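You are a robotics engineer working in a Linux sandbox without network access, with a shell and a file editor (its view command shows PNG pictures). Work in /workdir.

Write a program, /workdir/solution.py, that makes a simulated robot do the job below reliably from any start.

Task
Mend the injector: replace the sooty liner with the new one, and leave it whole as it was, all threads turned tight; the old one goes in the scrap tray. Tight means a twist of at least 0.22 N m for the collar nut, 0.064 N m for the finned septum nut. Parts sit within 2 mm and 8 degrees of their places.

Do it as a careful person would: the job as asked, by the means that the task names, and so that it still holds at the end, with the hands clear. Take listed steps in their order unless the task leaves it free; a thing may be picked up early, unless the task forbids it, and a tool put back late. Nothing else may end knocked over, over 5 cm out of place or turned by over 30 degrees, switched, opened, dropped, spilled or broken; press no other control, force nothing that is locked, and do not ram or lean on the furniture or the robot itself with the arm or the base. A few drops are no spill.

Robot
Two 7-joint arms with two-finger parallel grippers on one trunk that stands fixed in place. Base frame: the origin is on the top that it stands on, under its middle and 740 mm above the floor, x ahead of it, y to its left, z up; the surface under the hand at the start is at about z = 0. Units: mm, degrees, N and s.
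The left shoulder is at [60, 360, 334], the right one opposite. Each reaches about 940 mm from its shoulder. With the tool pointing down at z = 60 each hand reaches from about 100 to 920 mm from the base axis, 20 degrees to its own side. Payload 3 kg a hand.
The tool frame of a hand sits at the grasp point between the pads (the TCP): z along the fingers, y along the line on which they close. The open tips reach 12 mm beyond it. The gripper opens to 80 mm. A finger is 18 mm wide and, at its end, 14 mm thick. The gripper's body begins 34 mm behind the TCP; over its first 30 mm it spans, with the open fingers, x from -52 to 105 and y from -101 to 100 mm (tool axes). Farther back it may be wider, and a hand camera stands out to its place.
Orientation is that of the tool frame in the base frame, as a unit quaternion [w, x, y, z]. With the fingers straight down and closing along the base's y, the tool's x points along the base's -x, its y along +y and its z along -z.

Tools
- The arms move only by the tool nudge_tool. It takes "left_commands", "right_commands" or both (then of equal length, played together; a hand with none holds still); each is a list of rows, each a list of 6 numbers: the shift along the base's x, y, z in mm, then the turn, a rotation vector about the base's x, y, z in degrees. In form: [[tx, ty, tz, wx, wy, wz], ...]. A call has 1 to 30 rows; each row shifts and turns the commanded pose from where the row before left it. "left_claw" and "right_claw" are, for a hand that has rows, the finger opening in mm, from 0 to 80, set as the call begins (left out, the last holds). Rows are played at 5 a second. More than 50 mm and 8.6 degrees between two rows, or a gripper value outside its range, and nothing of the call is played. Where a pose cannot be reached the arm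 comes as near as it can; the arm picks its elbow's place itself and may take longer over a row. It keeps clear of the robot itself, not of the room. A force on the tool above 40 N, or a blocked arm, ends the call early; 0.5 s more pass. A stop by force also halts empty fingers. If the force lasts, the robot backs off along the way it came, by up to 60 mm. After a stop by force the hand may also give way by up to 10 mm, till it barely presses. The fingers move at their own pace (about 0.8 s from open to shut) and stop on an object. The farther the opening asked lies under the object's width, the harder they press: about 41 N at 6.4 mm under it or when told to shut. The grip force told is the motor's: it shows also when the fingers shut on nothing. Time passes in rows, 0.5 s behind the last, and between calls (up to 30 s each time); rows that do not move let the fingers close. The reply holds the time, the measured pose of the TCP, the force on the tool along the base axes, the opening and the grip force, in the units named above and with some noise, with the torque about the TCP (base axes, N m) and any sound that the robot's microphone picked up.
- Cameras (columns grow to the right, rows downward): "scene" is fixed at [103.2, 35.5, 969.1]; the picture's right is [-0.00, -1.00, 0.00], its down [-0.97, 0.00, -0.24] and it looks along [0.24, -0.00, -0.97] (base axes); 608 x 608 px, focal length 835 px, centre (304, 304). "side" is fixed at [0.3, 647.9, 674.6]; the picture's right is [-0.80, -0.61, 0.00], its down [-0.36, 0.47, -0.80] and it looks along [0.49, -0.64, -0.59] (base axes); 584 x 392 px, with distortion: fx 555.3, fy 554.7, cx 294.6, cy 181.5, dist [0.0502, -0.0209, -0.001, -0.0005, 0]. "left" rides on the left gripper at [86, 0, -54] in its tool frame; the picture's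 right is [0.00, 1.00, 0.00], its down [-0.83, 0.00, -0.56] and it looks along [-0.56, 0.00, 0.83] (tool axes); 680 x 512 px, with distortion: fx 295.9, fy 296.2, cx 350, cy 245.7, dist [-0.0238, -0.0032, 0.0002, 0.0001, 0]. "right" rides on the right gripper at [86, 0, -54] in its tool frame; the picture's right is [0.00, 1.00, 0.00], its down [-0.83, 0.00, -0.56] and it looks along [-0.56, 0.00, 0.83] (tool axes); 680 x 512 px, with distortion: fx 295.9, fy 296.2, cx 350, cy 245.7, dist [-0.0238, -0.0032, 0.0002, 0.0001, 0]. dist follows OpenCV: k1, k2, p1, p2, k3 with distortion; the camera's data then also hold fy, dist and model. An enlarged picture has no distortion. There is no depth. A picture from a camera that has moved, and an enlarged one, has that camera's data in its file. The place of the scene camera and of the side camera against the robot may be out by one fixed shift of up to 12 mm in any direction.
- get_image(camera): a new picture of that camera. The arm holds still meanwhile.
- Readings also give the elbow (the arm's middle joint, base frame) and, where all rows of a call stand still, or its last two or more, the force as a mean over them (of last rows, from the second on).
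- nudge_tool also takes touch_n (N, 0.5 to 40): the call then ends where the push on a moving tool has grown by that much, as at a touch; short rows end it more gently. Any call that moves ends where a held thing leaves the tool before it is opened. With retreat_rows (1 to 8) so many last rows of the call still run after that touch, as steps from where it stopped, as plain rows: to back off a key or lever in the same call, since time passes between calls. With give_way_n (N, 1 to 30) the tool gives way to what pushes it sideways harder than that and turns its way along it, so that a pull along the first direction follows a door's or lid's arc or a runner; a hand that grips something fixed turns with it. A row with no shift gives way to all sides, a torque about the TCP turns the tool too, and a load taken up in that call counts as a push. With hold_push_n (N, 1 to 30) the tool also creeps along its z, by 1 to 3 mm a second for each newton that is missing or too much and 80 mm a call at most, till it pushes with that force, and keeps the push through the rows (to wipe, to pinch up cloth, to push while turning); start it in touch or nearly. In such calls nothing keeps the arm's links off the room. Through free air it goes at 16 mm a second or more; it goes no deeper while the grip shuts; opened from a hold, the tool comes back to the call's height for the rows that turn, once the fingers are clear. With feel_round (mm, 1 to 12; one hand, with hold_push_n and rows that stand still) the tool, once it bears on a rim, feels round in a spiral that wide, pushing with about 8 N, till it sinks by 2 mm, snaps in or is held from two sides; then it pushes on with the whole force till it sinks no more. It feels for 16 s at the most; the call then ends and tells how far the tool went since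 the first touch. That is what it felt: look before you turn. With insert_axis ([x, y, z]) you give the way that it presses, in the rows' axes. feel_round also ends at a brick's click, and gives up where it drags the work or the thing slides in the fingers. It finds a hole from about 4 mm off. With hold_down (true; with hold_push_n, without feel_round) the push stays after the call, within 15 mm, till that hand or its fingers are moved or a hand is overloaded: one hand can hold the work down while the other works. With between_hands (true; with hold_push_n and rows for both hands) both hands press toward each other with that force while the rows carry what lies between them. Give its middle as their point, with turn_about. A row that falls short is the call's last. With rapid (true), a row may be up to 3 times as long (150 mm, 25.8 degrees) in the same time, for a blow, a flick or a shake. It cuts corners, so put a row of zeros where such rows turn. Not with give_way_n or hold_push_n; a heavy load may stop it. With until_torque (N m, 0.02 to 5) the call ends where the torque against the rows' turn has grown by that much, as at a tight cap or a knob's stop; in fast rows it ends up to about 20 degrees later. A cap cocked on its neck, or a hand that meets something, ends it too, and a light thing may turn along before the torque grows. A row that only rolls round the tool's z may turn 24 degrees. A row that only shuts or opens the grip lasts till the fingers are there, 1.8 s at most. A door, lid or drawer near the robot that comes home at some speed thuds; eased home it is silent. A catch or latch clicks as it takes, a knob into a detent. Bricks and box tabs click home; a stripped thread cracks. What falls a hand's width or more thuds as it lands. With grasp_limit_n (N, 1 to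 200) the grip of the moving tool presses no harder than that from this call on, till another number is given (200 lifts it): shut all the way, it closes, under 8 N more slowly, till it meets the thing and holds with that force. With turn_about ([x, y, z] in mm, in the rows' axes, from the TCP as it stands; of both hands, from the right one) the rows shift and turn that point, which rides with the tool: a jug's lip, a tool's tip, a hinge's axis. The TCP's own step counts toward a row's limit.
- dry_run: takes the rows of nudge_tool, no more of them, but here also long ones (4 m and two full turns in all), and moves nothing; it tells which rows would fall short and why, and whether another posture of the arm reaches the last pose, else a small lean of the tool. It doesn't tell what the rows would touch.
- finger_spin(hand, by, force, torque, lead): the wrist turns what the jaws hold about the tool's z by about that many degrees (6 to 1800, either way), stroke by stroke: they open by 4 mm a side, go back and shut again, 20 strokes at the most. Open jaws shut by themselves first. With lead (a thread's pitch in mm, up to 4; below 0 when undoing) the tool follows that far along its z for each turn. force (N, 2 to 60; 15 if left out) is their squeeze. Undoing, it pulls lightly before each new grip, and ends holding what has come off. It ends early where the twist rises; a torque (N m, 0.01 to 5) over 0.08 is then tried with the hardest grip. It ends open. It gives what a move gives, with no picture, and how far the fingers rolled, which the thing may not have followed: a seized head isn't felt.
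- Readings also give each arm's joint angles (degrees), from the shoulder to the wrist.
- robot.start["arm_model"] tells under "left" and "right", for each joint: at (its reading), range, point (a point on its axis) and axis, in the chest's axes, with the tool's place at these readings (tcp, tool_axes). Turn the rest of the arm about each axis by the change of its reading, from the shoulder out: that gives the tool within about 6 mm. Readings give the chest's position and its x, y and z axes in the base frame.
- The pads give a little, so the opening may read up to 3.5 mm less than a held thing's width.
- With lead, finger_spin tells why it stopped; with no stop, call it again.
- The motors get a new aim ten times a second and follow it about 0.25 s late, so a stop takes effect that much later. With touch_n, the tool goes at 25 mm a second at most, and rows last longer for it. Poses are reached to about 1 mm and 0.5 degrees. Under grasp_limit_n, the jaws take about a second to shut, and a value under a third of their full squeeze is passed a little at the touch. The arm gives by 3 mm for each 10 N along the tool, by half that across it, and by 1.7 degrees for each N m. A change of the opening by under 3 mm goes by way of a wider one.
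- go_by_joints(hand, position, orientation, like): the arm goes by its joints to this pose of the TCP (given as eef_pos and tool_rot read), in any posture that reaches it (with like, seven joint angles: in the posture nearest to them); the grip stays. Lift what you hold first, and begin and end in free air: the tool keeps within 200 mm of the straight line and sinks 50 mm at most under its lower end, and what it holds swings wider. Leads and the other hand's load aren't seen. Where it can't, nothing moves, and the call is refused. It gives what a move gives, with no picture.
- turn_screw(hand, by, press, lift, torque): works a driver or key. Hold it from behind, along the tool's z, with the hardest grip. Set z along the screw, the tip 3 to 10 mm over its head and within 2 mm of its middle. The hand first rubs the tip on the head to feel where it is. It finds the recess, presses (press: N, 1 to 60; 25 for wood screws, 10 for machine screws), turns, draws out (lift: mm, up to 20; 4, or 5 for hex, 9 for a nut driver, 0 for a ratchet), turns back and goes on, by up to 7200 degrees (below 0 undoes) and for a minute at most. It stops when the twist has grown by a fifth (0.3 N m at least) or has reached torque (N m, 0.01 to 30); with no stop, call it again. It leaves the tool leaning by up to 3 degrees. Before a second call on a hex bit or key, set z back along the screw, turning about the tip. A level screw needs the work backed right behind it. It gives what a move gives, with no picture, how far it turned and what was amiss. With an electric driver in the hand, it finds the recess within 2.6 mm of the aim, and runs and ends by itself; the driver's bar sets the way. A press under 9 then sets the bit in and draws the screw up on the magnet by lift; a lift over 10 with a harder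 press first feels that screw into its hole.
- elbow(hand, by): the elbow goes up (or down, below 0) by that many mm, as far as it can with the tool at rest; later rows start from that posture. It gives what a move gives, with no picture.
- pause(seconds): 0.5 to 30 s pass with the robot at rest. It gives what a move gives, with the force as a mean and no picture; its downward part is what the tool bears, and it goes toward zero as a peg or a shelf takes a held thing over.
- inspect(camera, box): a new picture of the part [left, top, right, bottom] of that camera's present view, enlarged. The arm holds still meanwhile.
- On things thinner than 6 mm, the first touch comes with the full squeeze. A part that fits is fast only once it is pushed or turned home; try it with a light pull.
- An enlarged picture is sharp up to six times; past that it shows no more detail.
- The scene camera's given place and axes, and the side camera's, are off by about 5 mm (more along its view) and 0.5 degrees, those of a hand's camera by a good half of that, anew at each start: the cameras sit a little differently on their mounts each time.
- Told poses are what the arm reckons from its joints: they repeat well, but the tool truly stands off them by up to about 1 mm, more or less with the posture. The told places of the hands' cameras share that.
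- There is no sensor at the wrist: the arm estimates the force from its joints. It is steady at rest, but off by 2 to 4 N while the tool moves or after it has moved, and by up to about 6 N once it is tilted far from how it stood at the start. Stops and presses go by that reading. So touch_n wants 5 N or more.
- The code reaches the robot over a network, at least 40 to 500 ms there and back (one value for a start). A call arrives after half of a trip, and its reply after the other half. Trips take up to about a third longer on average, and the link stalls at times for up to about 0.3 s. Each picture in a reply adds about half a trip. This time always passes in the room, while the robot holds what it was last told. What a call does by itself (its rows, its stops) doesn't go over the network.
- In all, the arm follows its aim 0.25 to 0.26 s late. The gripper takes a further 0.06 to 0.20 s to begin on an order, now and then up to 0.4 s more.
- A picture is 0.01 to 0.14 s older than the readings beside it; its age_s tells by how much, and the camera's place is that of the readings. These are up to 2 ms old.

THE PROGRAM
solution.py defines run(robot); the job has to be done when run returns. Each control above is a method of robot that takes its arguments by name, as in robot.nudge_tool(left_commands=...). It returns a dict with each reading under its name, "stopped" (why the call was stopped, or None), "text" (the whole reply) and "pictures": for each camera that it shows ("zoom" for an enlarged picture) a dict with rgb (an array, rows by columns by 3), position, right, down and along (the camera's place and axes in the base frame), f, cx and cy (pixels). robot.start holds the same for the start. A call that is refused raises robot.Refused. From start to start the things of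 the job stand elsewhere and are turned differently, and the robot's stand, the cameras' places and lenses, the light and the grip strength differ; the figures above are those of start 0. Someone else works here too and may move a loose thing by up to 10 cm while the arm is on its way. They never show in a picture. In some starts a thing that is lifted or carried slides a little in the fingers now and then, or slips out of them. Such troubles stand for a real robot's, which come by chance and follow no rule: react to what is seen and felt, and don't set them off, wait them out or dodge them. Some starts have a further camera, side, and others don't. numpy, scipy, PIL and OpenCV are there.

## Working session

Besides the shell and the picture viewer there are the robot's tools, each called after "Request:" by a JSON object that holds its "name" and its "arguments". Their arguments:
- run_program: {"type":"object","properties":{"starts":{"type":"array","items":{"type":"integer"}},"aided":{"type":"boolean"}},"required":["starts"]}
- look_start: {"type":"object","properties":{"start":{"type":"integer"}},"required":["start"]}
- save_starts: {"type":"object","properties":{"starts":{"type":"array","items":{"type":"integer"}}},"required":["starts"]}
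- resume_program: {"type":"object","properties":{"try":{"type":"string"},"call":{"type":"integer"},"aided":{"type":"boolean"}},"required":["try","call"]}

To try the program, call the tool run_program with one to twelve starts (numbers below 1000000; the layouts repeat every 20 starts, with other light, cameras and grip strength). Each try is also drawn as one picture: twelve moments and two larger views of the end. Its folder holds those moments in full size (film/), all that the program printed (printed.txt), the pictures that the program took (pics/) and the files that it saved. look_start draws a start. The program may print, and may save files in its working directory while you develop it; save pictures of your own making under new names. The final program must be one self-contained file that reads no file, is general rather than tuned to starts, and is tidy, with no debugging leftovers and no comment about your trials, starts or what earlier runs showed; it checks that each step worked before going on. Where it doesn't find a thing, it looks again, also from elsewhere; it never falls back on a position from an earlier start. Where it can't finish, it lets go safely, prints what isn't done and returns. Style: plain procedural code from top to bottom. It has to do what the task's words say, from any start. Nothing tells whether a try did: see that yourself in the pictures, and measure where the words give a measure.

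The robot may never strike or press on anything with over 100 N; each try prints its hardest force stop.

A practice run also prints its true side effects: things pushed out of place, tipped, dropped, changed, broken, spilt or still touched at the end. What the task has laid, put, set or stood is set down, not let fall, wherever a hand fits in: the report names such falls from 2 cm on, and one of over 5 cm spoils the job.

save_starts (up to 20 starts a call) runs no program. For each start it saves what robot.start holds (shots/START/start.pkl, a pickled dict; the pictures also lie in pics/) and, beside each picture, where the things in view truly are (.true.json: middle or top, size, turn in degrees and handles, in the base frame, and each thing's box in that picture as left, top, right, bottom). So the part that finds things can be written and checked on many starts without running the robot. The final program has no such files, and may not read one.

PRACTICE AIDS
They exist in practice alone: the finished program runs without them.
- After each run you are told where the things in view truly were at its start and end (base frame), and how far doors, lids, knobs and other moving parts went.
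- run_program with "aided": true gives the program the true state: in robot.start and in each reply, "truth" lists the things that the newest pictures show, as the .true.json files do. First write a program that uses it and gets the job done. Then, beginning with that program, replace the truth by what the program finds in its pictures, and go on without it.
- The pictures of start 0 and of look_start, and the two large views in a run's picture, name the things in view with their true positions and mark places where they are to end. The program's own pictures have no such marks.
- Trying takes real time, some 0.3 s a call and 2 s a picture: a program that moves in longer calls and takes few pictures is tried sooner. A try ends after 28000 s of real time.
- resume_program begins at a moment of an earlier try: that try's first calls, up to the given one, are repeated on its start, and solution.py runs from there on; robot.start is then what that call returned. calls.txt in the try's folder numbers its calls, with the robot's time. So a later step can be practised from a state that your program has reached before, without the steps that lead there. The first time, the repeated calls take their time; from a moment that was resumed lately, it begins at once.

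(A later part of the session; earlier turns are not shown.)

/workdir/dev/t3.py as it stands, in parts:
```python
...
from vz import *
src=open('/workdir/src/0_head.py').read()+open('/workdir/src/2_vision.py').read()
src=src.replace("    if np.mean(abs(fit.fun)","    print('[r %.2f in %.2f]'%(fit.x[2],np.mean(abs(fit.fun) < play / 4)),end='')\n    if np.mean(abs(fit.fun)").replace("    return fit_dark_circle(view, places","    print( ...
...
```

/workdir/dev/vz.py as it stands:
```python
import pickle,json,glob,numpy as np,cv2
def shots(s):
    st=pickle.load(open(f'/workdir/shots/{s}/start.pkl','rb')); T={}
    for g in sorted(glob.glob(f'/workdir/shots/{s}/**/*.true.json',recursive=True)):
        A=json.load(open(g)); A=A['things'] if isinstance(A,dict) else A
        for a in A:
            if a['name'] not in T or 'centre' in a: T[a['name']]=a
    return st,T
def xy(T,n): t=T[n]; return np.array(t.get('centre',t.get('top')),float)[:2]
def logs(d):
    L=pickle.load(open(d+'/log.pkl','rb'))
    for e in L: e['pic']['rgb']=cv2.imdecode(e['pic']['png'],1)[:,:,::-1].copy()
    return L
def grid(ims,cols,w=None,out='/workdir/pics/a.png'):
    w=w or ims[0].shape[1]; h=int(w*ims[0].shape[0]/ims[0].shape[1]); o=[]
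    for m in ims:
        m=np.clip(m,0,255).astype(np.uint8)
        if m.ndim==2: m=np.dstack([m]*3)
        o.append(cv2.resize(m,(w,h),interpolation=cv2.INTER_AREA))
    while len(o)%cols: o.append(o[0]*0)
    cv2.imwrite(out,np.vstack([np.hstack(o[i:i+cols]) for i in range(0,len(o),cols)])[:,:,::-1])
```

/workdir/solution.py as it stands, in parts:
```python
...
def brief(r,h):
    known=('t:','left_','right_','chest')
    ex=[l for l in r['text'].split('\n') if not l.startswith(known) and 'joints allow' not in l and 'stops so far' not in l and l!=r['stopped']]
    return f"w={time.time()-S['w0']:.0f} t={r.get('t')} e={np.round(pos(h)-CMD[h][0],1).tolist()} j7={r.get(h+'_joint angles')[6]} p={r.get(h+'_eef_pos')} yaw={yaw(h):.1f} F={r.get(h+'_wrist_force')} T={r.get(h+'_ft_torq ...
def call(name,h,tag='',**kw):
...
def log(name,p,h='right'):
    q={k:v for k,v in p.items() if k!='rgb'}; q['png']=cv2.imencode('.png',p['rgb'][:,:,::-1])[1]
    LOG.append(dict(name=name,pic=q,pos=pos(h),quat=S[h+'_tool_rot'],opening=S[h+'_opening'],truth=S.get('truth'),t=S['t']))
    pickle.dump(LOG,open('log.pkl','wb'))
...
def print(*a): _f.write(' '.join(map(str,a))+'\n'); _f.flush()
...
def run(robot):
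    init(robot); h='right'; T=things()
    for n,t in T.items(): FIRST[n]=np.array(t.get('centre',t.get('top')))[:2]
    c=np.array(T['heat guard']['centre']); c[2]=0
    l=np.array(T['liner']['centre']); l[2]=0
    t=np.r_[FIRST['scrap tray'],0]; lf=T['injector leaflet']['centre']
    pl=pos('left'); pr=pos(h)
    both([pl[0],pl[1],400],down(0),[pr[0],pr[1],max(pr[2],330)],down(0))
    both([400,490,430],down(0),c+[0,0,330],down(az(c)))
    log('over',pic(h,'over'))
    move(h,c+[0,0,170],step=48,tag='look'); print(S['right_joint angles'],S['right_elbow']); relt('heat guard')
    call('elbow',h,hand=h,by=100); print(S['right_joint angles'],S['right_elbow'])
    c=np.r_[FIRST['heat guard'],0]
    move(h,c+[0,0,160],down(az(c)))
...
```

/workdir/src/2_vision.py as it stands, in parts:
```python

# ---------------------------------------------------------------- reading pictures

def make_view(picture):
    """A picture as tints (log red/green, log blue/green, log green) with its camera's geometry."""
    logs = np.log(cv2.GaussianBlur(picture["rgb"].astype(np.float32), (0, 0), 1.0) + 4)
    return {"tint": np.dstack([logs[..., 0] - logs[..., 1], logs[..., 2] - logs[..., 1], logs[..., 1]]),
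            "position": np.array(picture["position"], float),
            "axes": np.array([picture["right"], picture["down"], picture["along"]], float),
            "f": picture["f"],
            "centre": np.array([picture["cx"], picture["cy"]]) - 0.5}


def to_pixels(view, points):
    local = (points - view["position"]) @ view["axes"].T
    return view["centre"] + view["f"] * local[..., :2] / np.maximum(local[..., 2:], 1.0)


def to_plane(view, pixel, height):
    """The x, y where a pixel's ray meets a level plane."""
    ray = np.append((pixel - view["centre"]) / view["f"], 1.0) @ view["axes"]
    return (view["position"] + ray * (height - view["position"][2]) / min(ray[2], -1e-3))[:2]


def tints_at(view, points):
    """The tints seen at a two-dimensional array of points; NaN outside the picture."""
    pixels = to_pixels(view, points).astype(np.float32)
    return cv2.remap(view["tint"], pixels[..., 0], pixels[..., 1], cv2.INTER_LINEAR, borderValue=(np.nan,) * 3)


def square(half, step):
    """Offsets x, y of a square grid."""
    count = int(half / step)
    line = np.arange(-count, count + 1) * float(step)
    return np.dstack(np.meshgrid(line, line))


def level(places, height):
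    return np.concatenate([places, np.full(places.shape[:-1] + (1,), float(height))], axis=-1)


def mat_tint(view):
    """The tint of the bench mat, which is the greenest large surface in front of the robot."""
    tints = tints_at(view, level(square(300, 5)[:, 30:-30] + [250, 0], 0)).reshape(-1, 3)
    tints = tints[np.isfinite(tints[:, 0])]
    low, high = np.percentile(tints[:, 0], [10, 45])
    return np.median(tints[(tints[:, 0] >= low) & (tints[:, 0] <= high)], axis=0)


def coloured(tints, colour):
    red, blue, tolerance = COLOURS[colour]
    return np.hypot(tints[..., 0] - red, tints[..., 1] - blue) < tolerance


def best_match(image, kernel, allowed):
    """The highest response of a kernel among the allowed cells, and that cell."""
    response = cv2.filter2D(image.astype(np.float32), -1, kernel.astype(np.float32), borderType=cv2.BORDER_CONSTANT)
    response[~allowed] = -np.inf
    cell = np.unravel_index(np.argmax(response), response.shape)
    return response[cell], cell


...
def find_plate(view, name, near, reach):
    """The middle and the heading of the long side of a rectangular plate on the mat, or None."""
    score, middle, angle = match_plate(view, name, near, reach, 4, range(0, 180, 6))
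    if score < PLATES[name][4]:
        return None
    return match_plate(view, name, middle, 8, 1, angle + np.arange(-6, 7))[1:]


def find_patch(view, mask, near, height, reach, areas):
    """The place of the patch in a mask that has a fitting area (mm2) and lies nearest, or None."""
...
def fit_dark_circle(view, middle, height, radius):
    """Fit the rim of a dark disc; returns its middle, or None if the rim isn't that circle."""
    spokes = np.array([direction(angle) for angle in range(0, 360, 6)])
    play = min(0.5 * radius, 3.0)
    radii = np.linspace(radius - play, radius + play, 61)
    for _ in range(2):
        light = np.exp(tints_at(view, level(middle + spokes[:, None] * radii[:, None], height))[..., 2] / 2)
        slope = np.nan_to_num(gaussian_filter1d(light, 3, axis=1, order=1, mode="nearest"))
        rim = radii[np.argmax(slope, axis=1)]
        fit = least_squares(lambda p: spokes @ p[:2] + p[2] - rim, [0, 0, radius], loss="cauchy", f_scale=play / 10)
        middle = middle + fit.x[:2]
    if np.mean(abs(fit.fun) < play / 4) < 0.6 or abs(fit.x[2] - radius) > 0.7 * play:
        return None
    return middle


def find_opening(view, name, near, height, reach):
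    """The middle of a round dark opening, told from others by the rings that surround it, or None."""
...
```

View /workdir/pics/a.png

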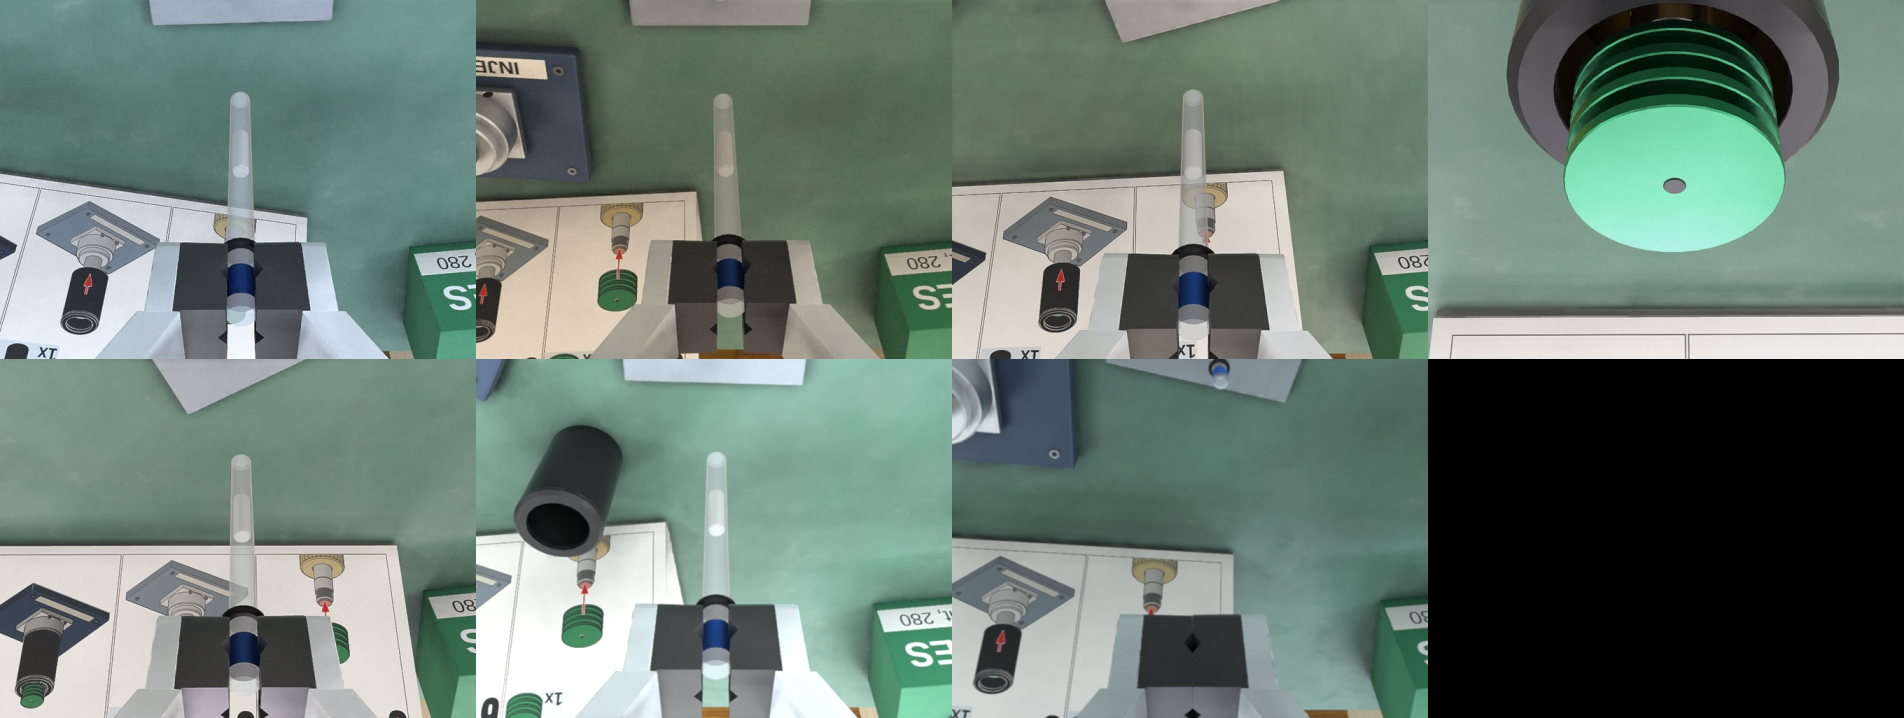

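```bash
cd /workdir; cat > src/0_head.py <<'E'
"""Replace the sooty liner of an injector with the new one and put the injector together again.

Lengths are in mm, angles in degrees, forces in N. A place is x, y in the base frame.
The guard comes off, the collar nut is undone, and the head is lifted off with both nuts on it.
Guard and head wait on the bench while the liners are changed.
"""
import cv2
import numpy as np
from scipy import ndimage
from scipy.optimize import least_squares
from scipy.spatial.transform import Rotation

# The robot.
SHOULDERS = {"left": np.array([60.0, 360.0]), "right": np.array([60.0, -360.0])}
FEET = [SHOULDERS["left"], SHOULDERS["right"], np.zeros(2)]
RESTS = {"left": np.array([400.0, 490.0]), "right": np.array([430.0, -430.0])}
REST_HEIGHT = 420
STRAIGHT_DOWN = Rotation.from_matrix(np.diag([-1.0, 1.0, -1.0]))
FINGERTIP = 12
HAND_BODY = np.array([(x, y, z) for x in np.linspace(-52, 105, 9) for y in np.linspace(-101, 101, 11) for z in (-34, -90)])
STILL = [0.0] * 6
TRIES = 4

# Heights on the whole injector.
NUT_TOP = 131
GUARD_TOP = 114
GUARD_FOOT = 40
HEAD_FOOT = 80
NECK_TOP = 84
LINER_TOP = 100
# The liner: its size, the middle of its band below its top, and its top while in the stand.
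LINER_LENGTH = 78
LINER_WIDTH = 6.3
BAND_DEPTH = 7
STAND_LINER_TOP = 86.5
TRAY_FLOOR = 4
# Parts that wait on the bench: width, height of the top there, grip below the top, grip force.
PARTS = {"guard": (50, GUARD_TOP - GUARD_FOOT, 10, 25), "head": (30, NUT_TOP - HEAD_FOOT, 5, 20)}

# Tints relative to the mat's: red, blue, tolerance.
COLOURS = {"mat": (0.0, -0.02, 0.14), "grey": (0.19, 0.14, 0.11), "navy": (0.08, 0.31, 0.12),
           "yellow": (0.42, -0.85, 0.3), "green": (-0.8, -0.3, 0.68)}
# Plates: length, width, height, colour, least score.
PLATES = {"injector": (140, 110, 6, "navy", 0.42), "stand": (110, 90, 6, "grey", 0.62),
          "tray": (130, 100, 18, "yellow", 0.5)}
# Dark openings: radius, rings (inner radius, outer radius, weight), least score.
OPENINGS = {"nut": (1.5, [(0, 1.1, -1), (2.5, 13, 1), (17, 21, -0.3)], 0.45),
            "bore": (3.5, [(0, 3, -1), (4.3, 6, 0.6), (8, 11, 0.4)], 0.7),
            "guard": (17.5, [(0, 15, -1), (19, 23, 0.5), (28, 34, 0.5)], 0.7)}
# The map of the bench.
MAP_MIDDLE = np.array([300.0, 0.0])
MAP_HALF = 450
MAP_STEP = 5

state = {}
E
cat > src/1_motion.py <<'E'


# ---------------------------------------------------------------- moving

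def call(control, **arguments):
    reply = getattr(state["robot"], control)(**arguments)
    if "right_eef_pos" in reply:
        state["reading"] = reply
    return reply


def reading(name):
    return state["reading"][state["hand"] + "_" + name]


def position():
    return np.array(reading("eef_pos"), float)


def attitude():
    return Rotation.from_quat(np.roll(reading("tool_rot"), -1))


def direction(angle):
    return np.array([np.cos(np.radians(angle)), np.sin(np.radians(angle))])


def angle_of(vector):
    return np.degrees(np.arctan2(vector[1], vector[0]))


def wrap(angle, period=360):
    return (angle + period / 2) % period - period / 2


def heading():
    """The way that the hand's camera faces."""
    return angle_of(attitude().apply([-1, 0, 0]))


def bearing(place):
    """The easiest heading at a place: away from the shoulder."""
    return angle_of(place - SHOULDERS[state["hand"]])


def pointing(yaw, tilt=0.0):
    """Fingers down at a heading; a tilt lifts the camera's side."""
    return Rotation.from_euler("ZY", [yaw, tilt], degrees=True) * STRAIGHT_DOWN


def steps_through(poses):
    """The shift and turn from each pose (position, rotation) to the next, beginning with the present one."""
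    poses = [(position(), attitude())] + list(poses)
    return [np.append(after[0] - before[0], (after[1] * before[1].inv()).as_rotvec(degrees=True))
            for before, after in zip(poses, poses[1:])]


def split(step, pace):
    count = int(max(1, np.ceil(np.linalg.norm(step[:3]) / pace), np.ceil(np.linalg.norm(step[3:]) / 8)))
    return [step / count] * count


def in_reach(poses):
    rows = [step.tolist() for step in steps_through(poses)]
    return "fall short" not in call("dry_run", **{state["hand"] + "_commands": rows})["text"]


def play(rows, claw=None, **options):
    """Play rows; returns None, or what ended them: "touch", "slip" or "reach". Raises at an overload."""
    hand = state["hand"]
    if claw is not None:
        options[hand + "_claw"] = claw
    for first in range(0, len(rows), 30):
        options[hand + "_commands"] = [[float(value) for value in row] for row in rows[first:first + 30]]
        reply = call("nudge_tool", **options)
        stopped = reply["stopped"] or ""
        if "left the tool" in stopped:
            return "slip"
        if stopped and "touch_n" in options:
            return "touch"
        if stopped:
            raise RuntimeError("the arm was stopped: " + stopped)
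        if "out of reach" in reply["text"]:
            return "reach"
    return None


def move(place, height, rotation=None, pace=35, **options):
    target = (np.append(place, height), attitude() if rotation is None else rotation)
    return play(split(steps_through([target])[0], pace), **options)


def rise(height, pace=25):
    return play(split(np.array([0, 0, height - position()[2], 0, 0, 0]), pace))


def travel(place, height, yaw, claw=None):
    """Go through free air: up first, down last. False if the held thing slipped out on the way."""
    legs = [(place, height)]
    if position()[2] < height - 10:
        legs.insert(0, (position()[:2], height))
    elif position()[2] > height + 10 and np.linalg.norm(position()[:2] - place) > 40:
        legs.insert(0, (place, position()[2]))
    for index, (leg_place, leg_height) in enumerate(legs):
        rising = index == 0 and leg_height > position()[2] + 10
        if move(leg_place, leg_height, None if rising and len(legs) > 1 else pointing(yaw), claw=claw) == "slip":
            return False
    if np.linalg.norm(position() - np.append(place, height)) > 12:
        raise RuntimeError("the hand can't reach the place it needs")
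    return True


def lower(place, heights, yaw, touch=6):
    """Feel down through the heights, steering back onto the place each time; returns what ended it early."""
    for height in heights:
        outcome = move(place, height, pointing(yaw), pace=5, touch_n=touch)
        if outcome:
            return outcome
    return None


def roll(angle, first_rows=(), **options):
    """Turn the hand about the upright, anticlockwise from above."""
    count = int(np.ceil(abs(angle) / 23)) or 1
    return play(list(first_rows) + [[0, 0, 0, 0, 0, angle / count]] * count, **options)


def grip(force):
    play([STILL], claw=0, grasp_limit_n=force)


def release(opening):
    play([STILL], claw=opening)


def holding(width):
    return width - 3.5 < reading("opening") < width + 2 and reading("gripper_force") > 1.5


def rest(hand):
    """Send a hand up and out of the way."""
    worker, state["hand"] = state["hand"], hand
    rise(REST_HEIGHT if position()[2] > 250 else 250, 45)
    move(RESTS[hand], REST_HEIGHT, pointing(bearing(RESTS[hand])), pace=45)
    state["hand"] = worker
E
python3 - <<'E'
p='/workdir/src/2_vision.py'; s=open(p).read()
s=s.replace("gaussian_filter1d(light","ndimage.gaussian_filter1d(light")
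s+='''

def find_band(view, near, top, reach):
    """The axis of an upright new liner, told by its blue band, whose near side is what shows."""
    red, blue = view["tint"][..., 0], view["tint"][..., 1]
    place = find_patch(view, (blue - red > 0.8) & (red < 0), near, top - BAND_DEPTH, reach, (6, 80))
    if place is None:
        return None
    return place + np.pi / 8 * LINER_WIDTH * direction(angle_of(place - view["position"][:2]))


def sooty(tints):
    return (tints[..., 0] > 0.55) & (tints[..., 1] > -0.75) & (tints[..., 1] < 0.1)


def guard_shows(view, axis):
    """Whether the guard's black wall stands round the injector's axis."""
    towards = angle_of(view["position"][:2] - axis)
    wall = np.array([[np.append(axis + 25 * direction(towards + angle), height) for angle in range(-60, 61, 10)]
                     for height in range(70, 111, 5)])
    tints = tints_at(view, wall)
    return np.mean((tints[..., 2] < -0.5) & ~coloured(tints, "navy")) > 0.7


def hanging_tip(view):
    """Tool y and z at which the held glass liner's end shows on the plane x = 0; None unless mat lies behind it."""
    step = 0.15
    y, z = np.meshgrid(np.arange(-14, 14, step), np.arange(45, 112, step))
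    tints = tints_at(view, position() + np.dstack([0 * y, y, z]) @ attitude().as_matrix().T)
    across, along = np.moveaxis(square(12, step), -1, 0)
    beyond = np.hypot(across, np.maximum(along, 0) / 1.5) - LINER_WIDTH / 2
    inside, around = (beyond < 0) & (beyond > -1.5), (beyond > 0) & (beyond < 1.5)
    weight = np.where(along > 0, 2.5, 1.0)
    kernel = inside * weight / (inside * weight).sum() - around * weight / (around * weight).sum()
    score, cell = best_match(np.nan_to_num(tints[..., 2] + 1.5 * tints[..., 0]), kernel, (abs(y) < 6) & (abs(z - 78) < 20))
    gap = np.hypot(y - y[cell], np.maximum(z - z[cell], 0) / 1.5)
    behind = (gap > 4.2) & (gap < 6.5) & (z > z[cell] - 12)
    if score < 0.08 or np.mean(coloured(tints, "mat")[behind]) < 0.9:
        return None
    return y[cell], z[cell]
'''
open(p,'w').write(s)
E
cat > src/3_find.py <<'E'


# ---------------------------------------------------------------- looking and planning

def look(point=None, half=30, camera=None):
    """A new view from a camera (the working hand's if none is named): whole, or enlarged round a point."""
    camera = camera or state["hand"]
    lens = state["robot"].start["pictures"][camera]
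    size = np.array(lens["rgb"].shape[1::-1])
    corner, span = np.zeros(2), size
    if point is not None:
        offset, axes = state["mounts"][camera]
        local = axes @ (attitude().inv().apply(point - position()) - offset)
        span = size * np.clip(2 * half * lens["f"] / local[2] / size[1], 1 / 6, 1)
        corner = np.clip([lens["cx"], lens["cy"]] + lens["f"] * local[:2] / local[2] - span / 2, 0, size - span)
    box = [int(value) for value in np.append(corner, corner + span)]
    view = make_view(call("inspect", camera=camera, box=box)["pictures"]["zoom"])
    if camera not in state["mats"]:
        state["mats"][camera] = mat_tint(view)
    view["tint"] -= state["mats"][camera]
    if camera in state["mount errors"]:
        shift, turn = state["mount errors"][camera]
        view["position"] += attitude().apply(shift)
        view["axes"] = Rotation.from_rotvec(attitude().apply(turn), degrees=True).apply(view["axes"])
    return view


def calibrate(place, height):
    """Find how the hand's camera truly sits, by sighting the septum nut's hole from all round."""
    yaw, rays = bearing(place), []
    for above, ahead, offsets in ((85, 25, (0, 110, -70)), (28, 0, (-70, 20, 110))):
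        for offset in offsets:
            if offset == offsets[0]:
                travel(place + ahead * direction(yaw), height + above, yaw + offset)
            else:
                roll(offset - wrap(heading() - yaw))
            view = look(np.append(place, height))
            hole = find_opening(view, "nut", place, height, 20)
            if hole is not None:
                rays.append((view["position"], np.append(hole, height) - view["position"], attitude()))
    roll(wrap(yaw - heading()))
    if len(rays) < 4:
        raise RuntimeError("the septum nut doesn't show well enough")

    def misses(guess):
        gaps = [guess[:3] / 4, guess[3:6] / 0.35, [(guess[8] - height) / 0.7]]
        for origin, ray, rotation in rays:
            ray = Rotation.from_rotvec(rotation.apply(guess[3:6]), degrees=True).apply(ray / np.linalg.norm(ray))
            gaps.append(np.cross(guess[6:] - origin - rotation.apply(guess[:3]), ray) / 0.15)
        return np.concatenate(gaps)

    guess = least_squares(misses, np.r_[np.zeros(6), place, height], loss="soft_l1", f_scale=2).x
    state["mount errors"][state["hand"]] = (guess[:3], guess[3:6])


def survey(names):
    """Find plates anywhere on the bench, from one viewpoint after another, and note where the mat is bare."""
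    hand, missing = state["hand"], list(names)
    viewpoints = [("scene", None), ("scene", "rest"), ("side", None), (hand, (330, -130)), (hand, (330, 130))]
    for camera, vantage in viewpoints:
        if camera not in state["robot"].start["pictures"]:
            continue
        if vantage == "rest":
            rest("left")
            rest("right")
        elif vantage is not None:
            travel(np.array(vantage, float), 380, 0)
        view = look(camera=camera)
        for name in list(missing):
            found = find_plate(view, name, MAP_MIDDLE, 450)
            if found is not None:
                state["plates"][name] = found
                missing.remove(name)
        state["bare"] |= coloured(tints_at(view, level(square(MAP_HALF, MAP_STEP) + MAP_MIDDLE, 0)), "mat")
        if not missing:
            return
    raise RuntimeError("can't find the " + " and the ".join(missing))


def visit(name, height, yaw=None, ahead=30):
    """Hover over a plate and find it afresh. Returns its middle, or None if the held thing slipped out."""
    for _ in range(TRIES):
        place = state["plates"][name][0]
        facing = bearing(place) if yaw is None else yaw
        if not travel(place + ahead * direction(facing), height, facing):
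            return None
        found = find_plate(look(), name, place, 150)
        if found is None:
            rest(state["hand"])
            survey([name])
        else:
            state["plates"][name] = found
            if np.linalg.norm(found[0] - place) < 30:
                return found[0]
    raise RuntimeError("can't find the " + name)


def pinpoint(name, near, height, reach=15):
    """Find an opening or the new liner's band close up; against glare, try from other sides. None if it isn't there."""
    yaw, hover = heading(), position()[2]
    for offset in (0, 40, -40):
        if offset and move(near + 30 * direction(yaw + offset), hover, pointing(yaw + offset)) == "slip":
            return None
        view = look(np.append(near, height), reach + (35 if name == "guard" else 15))
        found = find_band(view, near, height, reach) if name == "band" else find_opening(view, name, near, height, reach)
        if found is not None:
            return found
    return None


def furniture():
    """The map's cells that hold something other than mat and the things of the job."""
    places = square(MAP_HALF, MAP_STEP) + MAP_MIDDLE
    taken = ~ndimage.binary_closing(state["bare"], iterations=1)
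    for place in state["first seen"]:
        taken &= np.linalg.norm(places - place, axis=-1) > 100
    return taken


def on_map(grid, places):
    cells = np.clip(np.rint((places - state["map shift"] - MAP_MIDDLE + MAP_HALF) / MAP_STEP), 0, len(grid) - 1).astype(int)
    return grid[cells[..., 1], cells[..., 0]]


def skyline():
    """How high the furniture may stand over each cell of the map."""
    taken = ndimage.binary_dilation(furniture(), iterations=3)
    return taken * np.minimum(85 + 1.3 * MAP_STEP * ndimage.distance_transform_edt(taken), 270)


def headroom(pose, heights):
    """How far the hand's body stays above what stands on the bench."""
    points = pose[0] + pose[1].apply(HAND_BODY)
    floor = on_map(heights, points[:, :2])
    injector = state["plates"]["injector"][0]
    posts = [(injector, 17, NUT_TOP), (injector, 35, GUARD_FOOT), (state["plates"]["stand"][0], 12, STAND_LINER_TOP)]
    posts += [(place, PARTS[name][0] / 2, PARTS[name][1]) for name, (place, _) in state["parked"].items()]
    for place, radius, top in posts:
        floor = np.maximum(floor, top * (np.linalg.norm(points[:, :2] - place, axis=1) < radius + 22))
    return np.min(points[:, 2] - floor)


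def parking_spots(height):
    """Bare places with a heading at which the hand can come down to that height, the best first."""
    places = (square(330, 15) + MAP_MIDDLE).reshape(-1, 2)
    injector, stand, tray = (state["plates"][name][0] for name in ("injector", "stand", "tray"))

    def away(point):
        return np.linalg.norm(places - point, axis=-1)

    share = np.clip((places - stand) @ (injector - stand) / np.sum((injector - stand) ** 2), 0, 1)
    gaps = [on_map(MAP_STEP * ndimage.distance_transform_edt(~furniture()), places) - 55,
            away(injector) - 125, away(stand) - 110, away(tray) - 120,
            away(stand + share[:, None] * (injector - stand)) - 70, away(FEET[2]) - 160,
            away(SHOULDERS["right"]) - 300, away(SHOULDERS["left"]) - 240]
    gaps += [away(place) - 100 for place, _ in state["parked"].values()]
    gap = np.min(gaps, axis=0)
    cost = (away(injector) - 3 * np.minimum(gap, 15) + 2 * np.maximum(180 - away(tray), 0)
            + np.maximum(380 - away(SHOULDERS["right"]), 0) + np.maximum(200 - away(FEET[2]), 0))
    heights = skyline()
    for index in np.argsort(cost):
        if gap[index] > 0:
            for yaw in bearing(places[index]) + np.array([0, -30, 30, -60, 60]):
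                if headroom((np.append(places[index], height), pointing(yaw)), heights) > 8:
                    yield places[index], yaw
                    break
E
cat > src/4_job.py <<'E'


# ---------------------------------------------------------------- handling the parts

def take(place, height, yaw, width, force):
    """Come down round a thing and grip it; whether the fingers hold it."""
    opening = min(width + 20, 80)
    travel(place, position()[2], yaw, claw=opening)
    if lower(place, [height + 6, height + 2, height], yaw) is None:
        grip(force)
        if holding(width):
            return True
    release(opening)
    return False


def lift(height, width):
    """Lift the held thing straight up; whether it is still held."""
    return rise(height, 15) != "slip" and holding(width)


def park(name):
    """Stand the held guard or head on a bare spot of the bench; False if it slipped out on the way."""
    width, top, depth, _ = PARTS[name]
    hover, refused = position()[2], []
    for place, yaw in parking_spots(top - depth):
        if len(refused) > 12:
            break
        if any(np.linalg.norm(place - other) < 40 for other in refused):
            continue
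        refused.append(place)
        if not in_reach([(np.append(place, height), pointing(yaw)) for height in (hover, top - depth)]):
            continue
        if not travel(place + 30 * direction(yaw), hover, yaw):
            return False
        offsets = square(width / 2 + 12, 2)
        below = coloured(tints_at(look(), level(offsets + place, 0)), "mat")
        if np.mean(below[np.linalg.norm(offsets, axis=-1) < width / 2 + 12]) < 0.95:
            continue
        if not travel(place, hover, yaw) or move(place, top - depth + 45, pointing(yaw), pace=20) == "slip":
            return False
        if lower(place, [top - depth - 6], yaw) == "slip" or not holding(width):
            return False
        release(min(width + 25, 80))
        state["parked"][name] = (position()[:2], yaw)
        rise(top + 60)
        return True
    raise RuntimeError("no free spot for the " + name)


def find_parked(name):
    """The axis of the guard or the head where it stands on the bench."""
    near, yaw = state["parked"][name]
    top = PARTS[name][1]
    travel(near + 20 * direction(yaw), 165, yaw, claw=80)
    for offset in (0, 110, -70):
        if offset:
            roll(offset - wrap(heading() - yaw))
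        view = look()
        if name == "guard":
            place = find_opening(view, "guard", near, top, 130)
        else:
            place = find_patch(view, coloured(view["tint"], "green"), near, top - 5, 130, (350, 1500))
        if place is not None:
            travel(place + 20 * direction(yaw), top + 65, yaw)
            place = pinpoint("guard" if name == "guard" else "nut", place, top)
        if place is not None:
            state["parked"][name] = (place, yaw)
            return place
    raise RuntimeError("can't find the " + name + " standing on the bench")


def fetch(name, hover):
    """Pick the guard or the head up from the bench; whether it is held."""
    width, top, depth, force = PARTS[name]
    place = find_parked(name)
    return take(place, top - depth, state["parked"][name][1], width, force) and lift(hover, width)


def enter(place, yaw, entry, depth):
    """Lower the held part past the height where it meets its mate, pecking round if it lands on the rim."""
    pecks = [(0, 0)] + [(radius, angle) for radius in (1.1, 2.2) for angle in (0, 180, 90, 270, 45, 225, 135, 315)]
    for radius, angle in pecks:
        heights = [entry + 7, entry + 3, entry - depth] if radius == 0 else [position()[2] - 1, entry - depth]
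        outcome = lower(place + radius * direction(yaw + angle), heights, yaw)
        if outcome != "touch":
            return outcome is None
        if rise(position()[2] + 4) == "slip":
            return False
    return False


def press_down(height, force):
    """Push straight down until the force is felt, at most to the height; whether it was felt."""
    return play(split(np.array([0, 0, height - position()[2], 0, 0, 0]), 4), touch_n=force) == "touch"


def find_nut(hover=NUT_TOP + 60):
    """The injector's axis, from the hole in the septum nut; None if the nut isn't up there."""
    middle = visit("injector", hover, ahead=45 if hover > 200 else 30)
    return None if middle is None else pinpoint("nut", middle, NUT_TOP)


def feel_nut(axis, yaw):
    """Lower the open hand over the head until its palm rests on the septum nut; the hand's height there."""
    travel(axis, NUT_TOP + 22, yaw, claw=48)
    if lower(axis, [NUT_TOP - 18, NUT_TOP - 25, NUT_TOP - 39], yaw) != "touch" or position()[2] > NUT_TOP - 25:
        raise RuntimeError("the head isn't where it should be")
    return position()[2]


def stroke(yaw, begin, end, force, push=0.0):
    """Grip the collar nut at one heading, counted from yaw, and turn it to another; returns the twist that was held."""
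    roll(begin - 45 - wrap(heading() - yaw - 45))
    grip(force)
    if not holding(33):
        release(48)
        raise RuntimeError("the fingers miss the collar nut")
    roll(end - begin, [[0, 0, -push, 0, 0, 0]] if push else [])
    loaded = reading("ft_torque")[2]
    release(42)
    twist = abs(loaded - reading("ft_torque")[2])
    if push:
        play([[0, 0, push, 0, 0, 0]])
    return twist


def leave_collar(yaw):
    roll(-45 - wrap(heading() - yaw - 45))
    rise(NUT_TOP + 25)


# ---------------------------------------------------------------- the steps of the job

def get_ready():
    survey(PLATES)
    state["first seen"] = [place for place, _ in state["plates"].values()]
    afar = state["plates"]["injector"][0]
    rest("left")
    rise(max(position()[2], 340), 45)
    axis = find_nut(NUT_TOP + 85)
    if axis is None:
        raise RuntimeError("can't find the septum nut")
    calibrate(axis, NUT_TOP)
    if np.linalg.norm(axis - afar) < 35:
        state["map shift"] = axis - afar
        for name in ("stand", "tray"):
            place, angle = state["plates"][name]
            state["plates"][name] = (place + axis - afar, angle)


def take_guard_off():
    width, _, depth, force = PARTS["guard"]
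    for _ in range(TRIES):
        axis = find_nut()
        if axis is None:
            continue
        if not guard_shows(look(), axis):
            state["parked"]["guard"] = (position()[:2], bearing(axis))
            find_parked("guard")
            return
        state["guard yaw"] = bearing(axis) - state["plates"]["injector"][1]
        if take(axis, GUARD_TOP - depth, bearing(axis), width, force) and lift(NUT_TOP + 85, width) and park("guard"):
            return
        release(80)
    raise RuntimeError("the guard doesn't come off")


def take_head_off():
    width, _, depth, force = PARTS["head"]
    strokes = 6
    for _ in range(TRIES + 1):
        axis = find_nut()
        if axis is None:
            raise RuntimeError("can't find the head on the injector")
        yaw = bearing(axis)
        if strokes:
            state.setdefault("seated height", feel_nut(axis, yaw))
            rise(position()[2] + 1.6)
            stroke(yaw, -70, -30, 45)
            for _ in range(strokes):
                stroke(yaw, -70, 160, 16)
            leave_collar(yaw)
            strokes = 0
            continue
        state["head yaw"] = (yaw, state["plates"]["injector"][1])
        if take(axis, NUT_TOP - depth, yaw, width, force):
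            if play([[0, 0, 2, 0, 0, 0]] * 4, touch_n=7) == "touch":
                strokes = 3
            elif lift(NUT_TOP + 50, width) and park("head"):
                return
        release(60)
    raise RuntimeError("the head doesn't come off")


def laying_moves(tray, angle):
    """Poses that set the held liner's end on the tray's floor and let it swing down between the fingers."""
    reach, heights, options = LINER_LENGTH - 1, skyline(), []
    first = bearing(tray) + wrap(angle - bearing(tray), 180)
    for yaw in (first, first - 180, first + 180):
        for first_tilt, last_tilt in ((30, 5), (30, 30)):
            if -115 < yaw - bearing(tray) < 175:
                end = np.append(tray - 36 * direction(yaw), TRAY_FLOOR + 2)
                poses = [(end + reach * np.append(np.sin(lean) * direction(yaw), np.cos(lean)), pointing(yaw, tilt))
                         for lean, tilt in zip(np.radians(np.linspace(first_tilt, 70, 9)), np.linspace(first_tilt, last_tilt, 9))]
                options.append((min(headroom(pose, heights) for pose in poses), poses))
    for room, poses in sorted(options, key=lambda option: -min(option[0], 10)):
        poses = [(poses[0][0] + [0, 0, 110], poses[0][1]), (poses[0][0] + [0, 0, 16], poses[0][1])] + poses
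        if in_reach(poses):
            return poses
    raise RuntimeError("the hand can't reach into the tray")


def lay_in_tray():
    """Lay the held liner down in the tray; False if it slipped out before."""
    tray = state["plates"]["tray"][0]
    outward = max(330 - np.linalg.norm(tray - SHOULDERS[state["hand"]]), 30)
    if visit("tray", position()[2], ahead=min(outward, 110)) is None:
        return False
    poses = laying_moves(*state["plates"]["tray"])
    for point, rotation in poses[:2]:
        if move(point[:2], point[2], rotation, pace=25) == "slip":
            return False
    play([row for step in steps_through(poses[2:]) for row in split(step, 5)], grasp_limit_n=4, touch_n=15)
    release(18)
    rise(position()[2] + 110)
    return True


def in_tray():
    tray, angle = state["plates"]["tray"]
    offsets = square(80, 1)
    floor = (abs(offsets @ direction(angle)) < 60) & (abs(offsets @ direction(angle + 90)) < 45)
    tints = tints_at(look(), level(offsets + tray, TRAY_FLOOR + 3))
    return np.sum(sooty(tints) & floor) > 150


def scrap_old_liner():
    for _ in range(TRIES):
        middle = visit("injector", NUT_TOP + 35)
        view = look(np.append(middle, LINER_TOP - 7))
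        axis = find_patch(view, sooty(view["tint"]), middle, LINER_TOP - 7, 15, (25, 200))
        if axis is None:
            raise RuntimeError("can't find the sooty liner")
        if take(axis, LINER_TOP - 1, bearing(axis), LINER_WIDTH, 14) and lift(NECK_TOP + 105, LINER_WIDTH) and lay_in_tray():
            if not in_tray():
                raise RuntimeError("the sooty liner doesn't show in the tray")
            return
        release(30)
    raise RuntimeError("the sooty liner doesn't come out")


def fetch_new_liner():
    """Draw the new liner out of its stand; whether it is held."""
    hover = STAND_LINER_TOP + 45
    stand, injector = state["plates"]["stand"][0], state["plates"]["injector"][0]
    travel(injector + 0.4 * (stand - injector), NUT_TOP + 25, bearing(stand), claw=26)
    for yaw in bearing(stand) + np.array([0, 25, 50, -25, 75, -50]):
        if in_reach([(np.append(stand, height), pointing(yaw)) for height in (hover, STAND_LINER_TOP - 3)]):
            break
    move(stand, hover, pointing(yaw))
    axis = pinpoint("band", visit("stand", hover, yaw, ahead=0), STAND_LINER_TOP, 20)
    if axis is None:
        raise RuntimeError("can't find the new liner in its stand")
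    if not (take(axis, STAND_LINER_TOP - 1, yaw, LINER_WIDTH, 16) and lift(hover + 5, LINER_WIDTH)):
        return False
    return move((axis + injector) / 2, NECK_TOP + 105, pointing(bearing(injector)), pace=20) != "slip"


def liner_in_hand():
    """Where the held liner's end hangs in the tool's frame, or None if that can't be seen from here."""
    view = look(position() + attitude().apply([0, 0, 35]), 48)
    tip = hanging_tip(view)
    red, blue = view["tint"][..., 0], view["tint"][..., 1]
    rows, columns = np.nonzero(ndimage.binary_opening((blue - red > 0.8) & (red < 0), iterations=3))
    middle = abs(columns - to_pixels(view, position())[0]) < 40
    if tip is None or middle.sum() < 200:
        return None
    eye = attitude().inv().apply(view["position"] - position())
    band = np.append(to_plane(view, np.array([columns[middle].mean(), rows[middle].mean()]), 0), 0)
    band = attitude().inv().apply(band - position())
    band_slope, tip_slope = (band[2] - eye[2]) / (eye[0] - band[0]), (tip[1] - eye[2]) / eye[0]
    band_z = eye[2] + band_slope * (eye[0] - np.pi / 8 * LINER_WIDTH)
    tip_x = (tip[1] - band_z - (LINER_LENGTH - BAND_DEPTH)) / tip_slope
    state["liner"] = (tip, band_z)
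    return np.array([tip_x, tip[0], band_z + LINER_LENGTH - BAND_DEPTH])


def put_liner_in():
    """Lower the held liner into the injector's bore and let it go there."""
    middle = visit("injector", NECK_TOP + 105)
    if middle is None:
        return
    tip = None
    for yaw in bearing(middle) + np.array([0, -40, 40, -80, 80]):
        if yaw != bearing(middle) and not travel(middle + 30 * direction(yaw), NECK_TOP + 105, yaw):
            return
        tip = liner_in_hand()
        if tip is not None:
            break
    if tip is None:
        tip = np.array([0, 0, LINER_LENGTH - 1])
    axis = pinpoint("bore", middle, NECK_TOP)
    if not holding(LINER_WIDTH):
        return
    if axis is None:
        raise RuntimeError("can't find the injector's bore")
    place = axis - pointing(yaw).apply(tip)[:2]
    if travel(place, position()[2], yaw) and enter(place, yaw, NECK_TOP + tip[2], 8):
        lower(axis, [LINER_TOP - LINER_LENGTH + tip[2] - 4], yaw, 7)
    elif holding(LINER_WIDTH):
        raise RuntimeError("the new liner doesn't go into the bore")


def fit_new_liner():
    for _ in range(TRIES):
        if fetch_new_liner():
            put_liner_in()
        release(24)
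        middle = visit("injector", NUT_TOP + 35)
        if find_band(look(np.append(middle, LINER_TOP)), middle, LINER_TOP, 8) is not None:
            return
    raise RuntimeError("the new liner isn't in the injector")


def put_head_on():
    """Lower the held head over the liner onto the neck and let it go there."""
    depth = PARTS["head"][2]
    middle = visit("injector", NUT_TOP + 50)
    axis = None if middle is None else pinpoint("band", middle, LINER_TOP)
    if not holding(PARTS["head"][0]):
        return
    if axis is None:
        raise RuntimeError("can't find the liner in the injector")
    yaw, plate_angle = state["head yaw"]
    turned = wrap(state["plates"]["injector"][1] - plate_angle, 180)
    yaw += turned if abs(turned) > 2 else 0
    if travel(axis, position()[2], yaw) and enter(axis, yaw, NUT_TOP - depth + 20, 13):
        press_down(NUT_TOP - depth - 4, 7)
    elif holding(PARTS["head"][0]):
        raise RuntimeError("the head doesn't go onto the neck")


def fit_head():
    for _ in range(TRIES):
        if fetch("head", NUT_TOP + 50):
            put_head_on()
        release(55)
        axis = find_nut()
        if axis is not None:
            break
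    else:
        raise RuntimeError("the head isn't on the injector")
    del state["parked"]["head"]
    yaw = bearing(axis)
    for _ in range(TRIES):
        if feel_nut(axis, yaw) < state["seated height"] + 1.5:
            return
        rise(NUT_TOP - 1)
        roll(60)
        grip(9)
        roll(-130, [[0, 0, -2, 0, 0, 0]])
        release(48)
        leave_collar(yaw)
    raise RuntimeError("the head's keys don't find their slots")


def tighten_collar():
    yaw = heading()
    rise(state["seated height"] + 2.6)
    for strokes in (6, 2, 2, 2):
        for _ in range(strokes):
            stroke(yaw, 160, -70, 12, push=1.0)
        if stroke(yaw, 20, -10, 34) > 0.26:
            roll(wrap(yaw - heading()))
            return
    leave_collar(yaw)
    raise RuntimeError("the collar nut doesn't get tight")


def tighten_septum_nut():
    width, _, depth, _ = PARTS["head"]
    rise(NUT_TOP - depth)
    roll(30)
    grip(9)
    if not holding(width):
        raise RuntimeError("the fingers miss the septum nut")
    roll(-60)
    release(48)
    rise(NUT_TOP + 25)


def put_guard_on():
    """Lower the held guard over the head, push it home and let it go."""
    width, top, depth, _ = PARTS["guard"]
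    axis = find_nut(NUT_TOP + 85)
    if not holding(width):
        return
    if axis is None:
        raise RuntimeError("can't find the septum nut")
    yaw = bearing(axis) + wrap(state["guard yaw"] + state["plates"]["injector"][1] - bearing(axis), 180)
    if travel(axis, position()[2], yaw) and enter(axis, yaw, NUT_TOP + top - depth, 10):
        press_down(GUARD_TOP - depth - 6, 14)
    elif holding(width):
        raise RuntimeError("the guard doesn't go over the head")


def fit_guard():
    for _ in range(TRIES):
        if fetch("guard", NUT_TOP + 85):
            put_guard_on()
        release(80)
        axis = find_nut()
        if axis is not None and guard_shows(look(), axis):
            break
    else:
        raise RuntimeError("the guard isn't on the injector")
    del state["parked"]["guard"]
    yaw = bearing(axis)
    travel(axis, NUT_TOP + 22, yaw, claw=38)
    lower(axis, [GUARD_TOP + FINGERTIP - 8], yaw, 16)
    if abs(position()[2] - FINGERTIP - GUARD_TOP) > 2:
        raise RuntimeError("the guard doesn't snap home")


def let_go():
    """Set down whatever the hand holds, gently and where it is, and open the hand."""
    if reading("gripper_force") > 1.5 and reading("opening") > 2:
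        press_down(FINGERTIP + 5, 6)
    release(min(reading("opening") + 15, 80))


def run(robot):
    state.clear()
    state.update({"robot": robot, "reading": robot.start, "mounts": {}, "mount errors": {}, "mats": {}, "plates": {},
                  "parked": {}, "map shift": np.zeros(2), "bare": np.zeros(square(MAP_HALF, MAP_STEP).shape[:2], bool)})
    for hand in ("left", "right"):
        state["hand"], picture = hand, robot.start["pictures"][hand]
        into_tool = attitude().inv()
        state["mounts"][hand] = (into_tool.apply(np.array(picture["position"]) - position()),
                                 into_tool.apply([picture["right"], picture["down"], picture["along"]]))
    steps = [("find the things", get_ready), ("take the guard off", take_guard_off), ("take the head off", take_head_off),
             ("scrap the sooty liner", scrap_old_liner), ("fit the new liner", fit_new_liner), ("fit the head", fit_head),
             ("tighten the collar nut", tighten_collar), ("tighten the septum nut", tighten_septum_nut),
             ("fit the guard", fit_guard)]
    try:
        while steps:
            steps[0][1]()
            steps.pop(0)
    except (RuntimeError, robot.Refused) as trouble:
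        print("Stopped: %s. Not done: %s." % (trouble, ", ".join(name for name, _ in steps)))
        let_go()
    else:
        print("The injector is mended.")
    rise(260)
E
cat > dev/trace.py <<'E'


# ================= development trace (not part of the program)
import pickle as _pk, time as _tm, traceback as _tb
_f=open('log.txt','w'); _P=[]; _N=[0]; _D=[0]
def _w(*a): _f.write(' '*_D[0]+' '.join(map(str,a))+'\n'); _f.flush()
def _s(x):
    if isinstance(x,dict): return 'view' if 'tint' in x else '{..}'
    if isinstance(x,np.ndarray): return str(np.round(x,2).tolist()) if x.size<7 else 'arr'
    if isinstance(x,(tuple,list)): return '('+','.join(_s(y) for y in x[:4])+')'
    if isinstance(x,(float,np.floating)): return '%.2f'%x
    if isinstance(x,Rotation): return 'R'
    return str(x)
_call=call
def call(control,**kw):
    r=_call(control,**kw); _N[0]+=1; h=state['hand']
    if control=='inspect':
        p=r['pictures']['zoom']; q={k:v for k,v in p.items() if k!='rgb'}; q['png']=cv2.imencode('.png',p['rgb'][:,:,::-1])[1]
        _P.append(dict(n=_N[0],camera=kw['camera'],pic=q,reading={k:v for k,v in state['reading'].items() if k.startswith(h)},truth=r.get('truth'),hand=h,mats=dict(state['mats']),err=dict(state['mount errors'])))
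        _w('#%d pic%d %s %s'%(_N[0],len(_P)-1,kw['camera'],kw['box']))
    elif control=='dry_run': _w('#%d dry'%_N[0],r['text'][:150])
    else:
        ex=[l for l in r['text'].split('\n') if not l.startswith(('t:','left_','right_','chest','head pan')) and 'joints allow' not in l and 'stops so far' not in l and l!=r['stopped']]
        rows=np.array(kw.get(h+'_commands',[[0]*6]))
        o={k.replace(h+'_',''):(round(v,1) if isinstance(v,float) else v) for k,v in kw.items() if 'commands' not in k}
        _w('#%d t=%s %s %s%s -> p=%s y=%.1f j=%s F=%s Tz=%s o=%s g=%s %s %s'%(_N[0],r.get('t'),h[0],np.round(rows.sum(0)[[0,1,2,5]],1).tolist(),o or '',reading('eef_pos'),heading(),np.round(reading('joint angles')).astype(int).tolist(),reading('wrist_force'),reading('ft_torque')[2],reading('opening'),reading('gripper_force'),('STOP:'+r['stopped'][11:90]) if r['stopped'] else '',ex or ''))
    return r
def _wrap(name):
    fn=globals()[name]
    def g(*a,**k):
        big=name not in _SMALL
        if big: _w('>',name,*[_s(x) for x in a]); _D[0]+=1
        try: r=fn(*a,**k)
        except Exception as e:
            if big: _D[0]-=1
            _w('!',name,repr(e)); raise
        if big: _D[0]-=1
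        if r is not None or not big: _w('<',name,*([] if big else [_s(x) for x in a]),'=',_s(r))
        if name=='calibrate': _w('CAL',_s(state['mount errors'][state['hand']]))
        if name=='liner_in_hand': _w('LINER',_s(state.get('liner')))
        return r
    globals()[name]=g
_SMALL='find_plate find_opening find_band find_patch guard_shows hanging_tip'.split()
for _n in _SMALL+'get_ready calibrate survey take_guard_off take_head_off scrap_old_liner fit_new_liner fit_head tighten_collar tighten_septum_nut fit_guard take park fetch enter feel_nut stroke lay_in_tray in_tray liner_in_hand fetch_new_liner put_liner_in put_head_on put_guard_on let_go'.split()+globals().get('_MORE',[]):
    if _n in globals(): _wrap(_n)
_run=run
def run(robot):
    try: _run(robot)
    except Exception: _w(_tb.format_exc()); print(_tb.format_exc()[-600:])
    finally: _pk.dump(_P,open('log.pkl','wb'))
E
cat > dev/b.sh <<'E'
#!/bin/sh
# b.sh [extra files]: traced build;  b.sh final: the plain program
cd /workdir
if [ "$1" = final ]; then cat src/*.py > solution.py; else cat src/*.py "$@" dev/trace.py > solution.py; fi
python3 -m py_compile solution.py && python3 -m pyflakes solution.py 2>/dev/null | head
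E
chmod +x dev/b.sh; dev/b.sh
cat > dev/t4.py <<'E'
import sys,time; sys.path.insert(0,'/workdir/dev')
from vz import *
exec(''.join(open(f).read() for f in sorted(glob.glob('/workdir/src/*.py'))))
ims=[]
for s in range(20):
    st,T=shots(s); v=make_view(st['pictures']['scene']); v['tint']-=mat_tint(v)
    state.update({'hand':'right','parked':{},'map shift':np.zeros(2),'plates':{n:find_plate(v,n,MAP_MIDDLE,450) for n in PLATES}})
    state['bare']=coloured(tints_at(v,level(square(MAP_HALF,MAP_STEP)+MAP_MIDDLE,0)),'mat'); state['first seen']=[p for p,_ in state['plates'].values()]
    im=np.dstack([skyline()*.9]*3).astype(np.uint8).copy(); im[~state['bare']&~furniture()]=(0,0,160)
    out=[]
    for n in PARTS:
        sp=list(parking_spots(PARTS[n][1]-PARTS[n][2])); out.append((len(sp),)+(sp[0] if sp else ()))
        for p,y in sp: c=((p-MAP_MIDDLE+MAP_HALF)/5).astype(int); im[c[1],c[0]]=(0,255,0) if n=='guard' else (255,255,0)
        state['parked'][n]=sp[0]; c=((sp[0][0]-MAP_MIDDLE+MAP_HALF)/5).astype(int); cv2.circle(im,tuple(map(int,c)),PARTS[n][0]//10,(255,0,0),-1)
    print(s,[(o[0],o[1].tolist(),round(o[2])) for o in out]); ims.append(cv2.resize(im[::-1,::-1].transpose(1,0,2),None,fx=2,fy=2,interpolation=cv2.INTER_NEAREST))
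grid(ims,5,362)
E
python3 dev/t4.py
```

```text
0 [(163, [270.0, 165.0], 8), (104, [270.0, 45.0], 63)]
1 [(93, [375.0, 90.0], 25), (28, [120.0, 120.0], 53)]
2 [(45, [150.0, 120.0], 19), (34, [390.0, -45.0], 14)]
3 [(51, [180.0, 90.0], 15), (13, [180.0, -15.0], 71)]
4 [(81, [210.0, 0.0], 97), (39, [390.0, -150.0], 2)]
5 [(132, [225.0, 15.0], 36), (56, [210.0, 165.0], 14)]Traceback (most recent call last):
  File "/workdir/dev/t4.py", line 14, in <module>
    state['parked'][n]=sp[0]; c=((sp[0][0]-MAP_MIDDLE+MAP_HALF)/5).astype(int); cv2.circle(im,tuple(map(int,c)),PARTS[n][0]//10,(255,0,0),-1)
                       ~~^^^
IndexError: list index out of range
```

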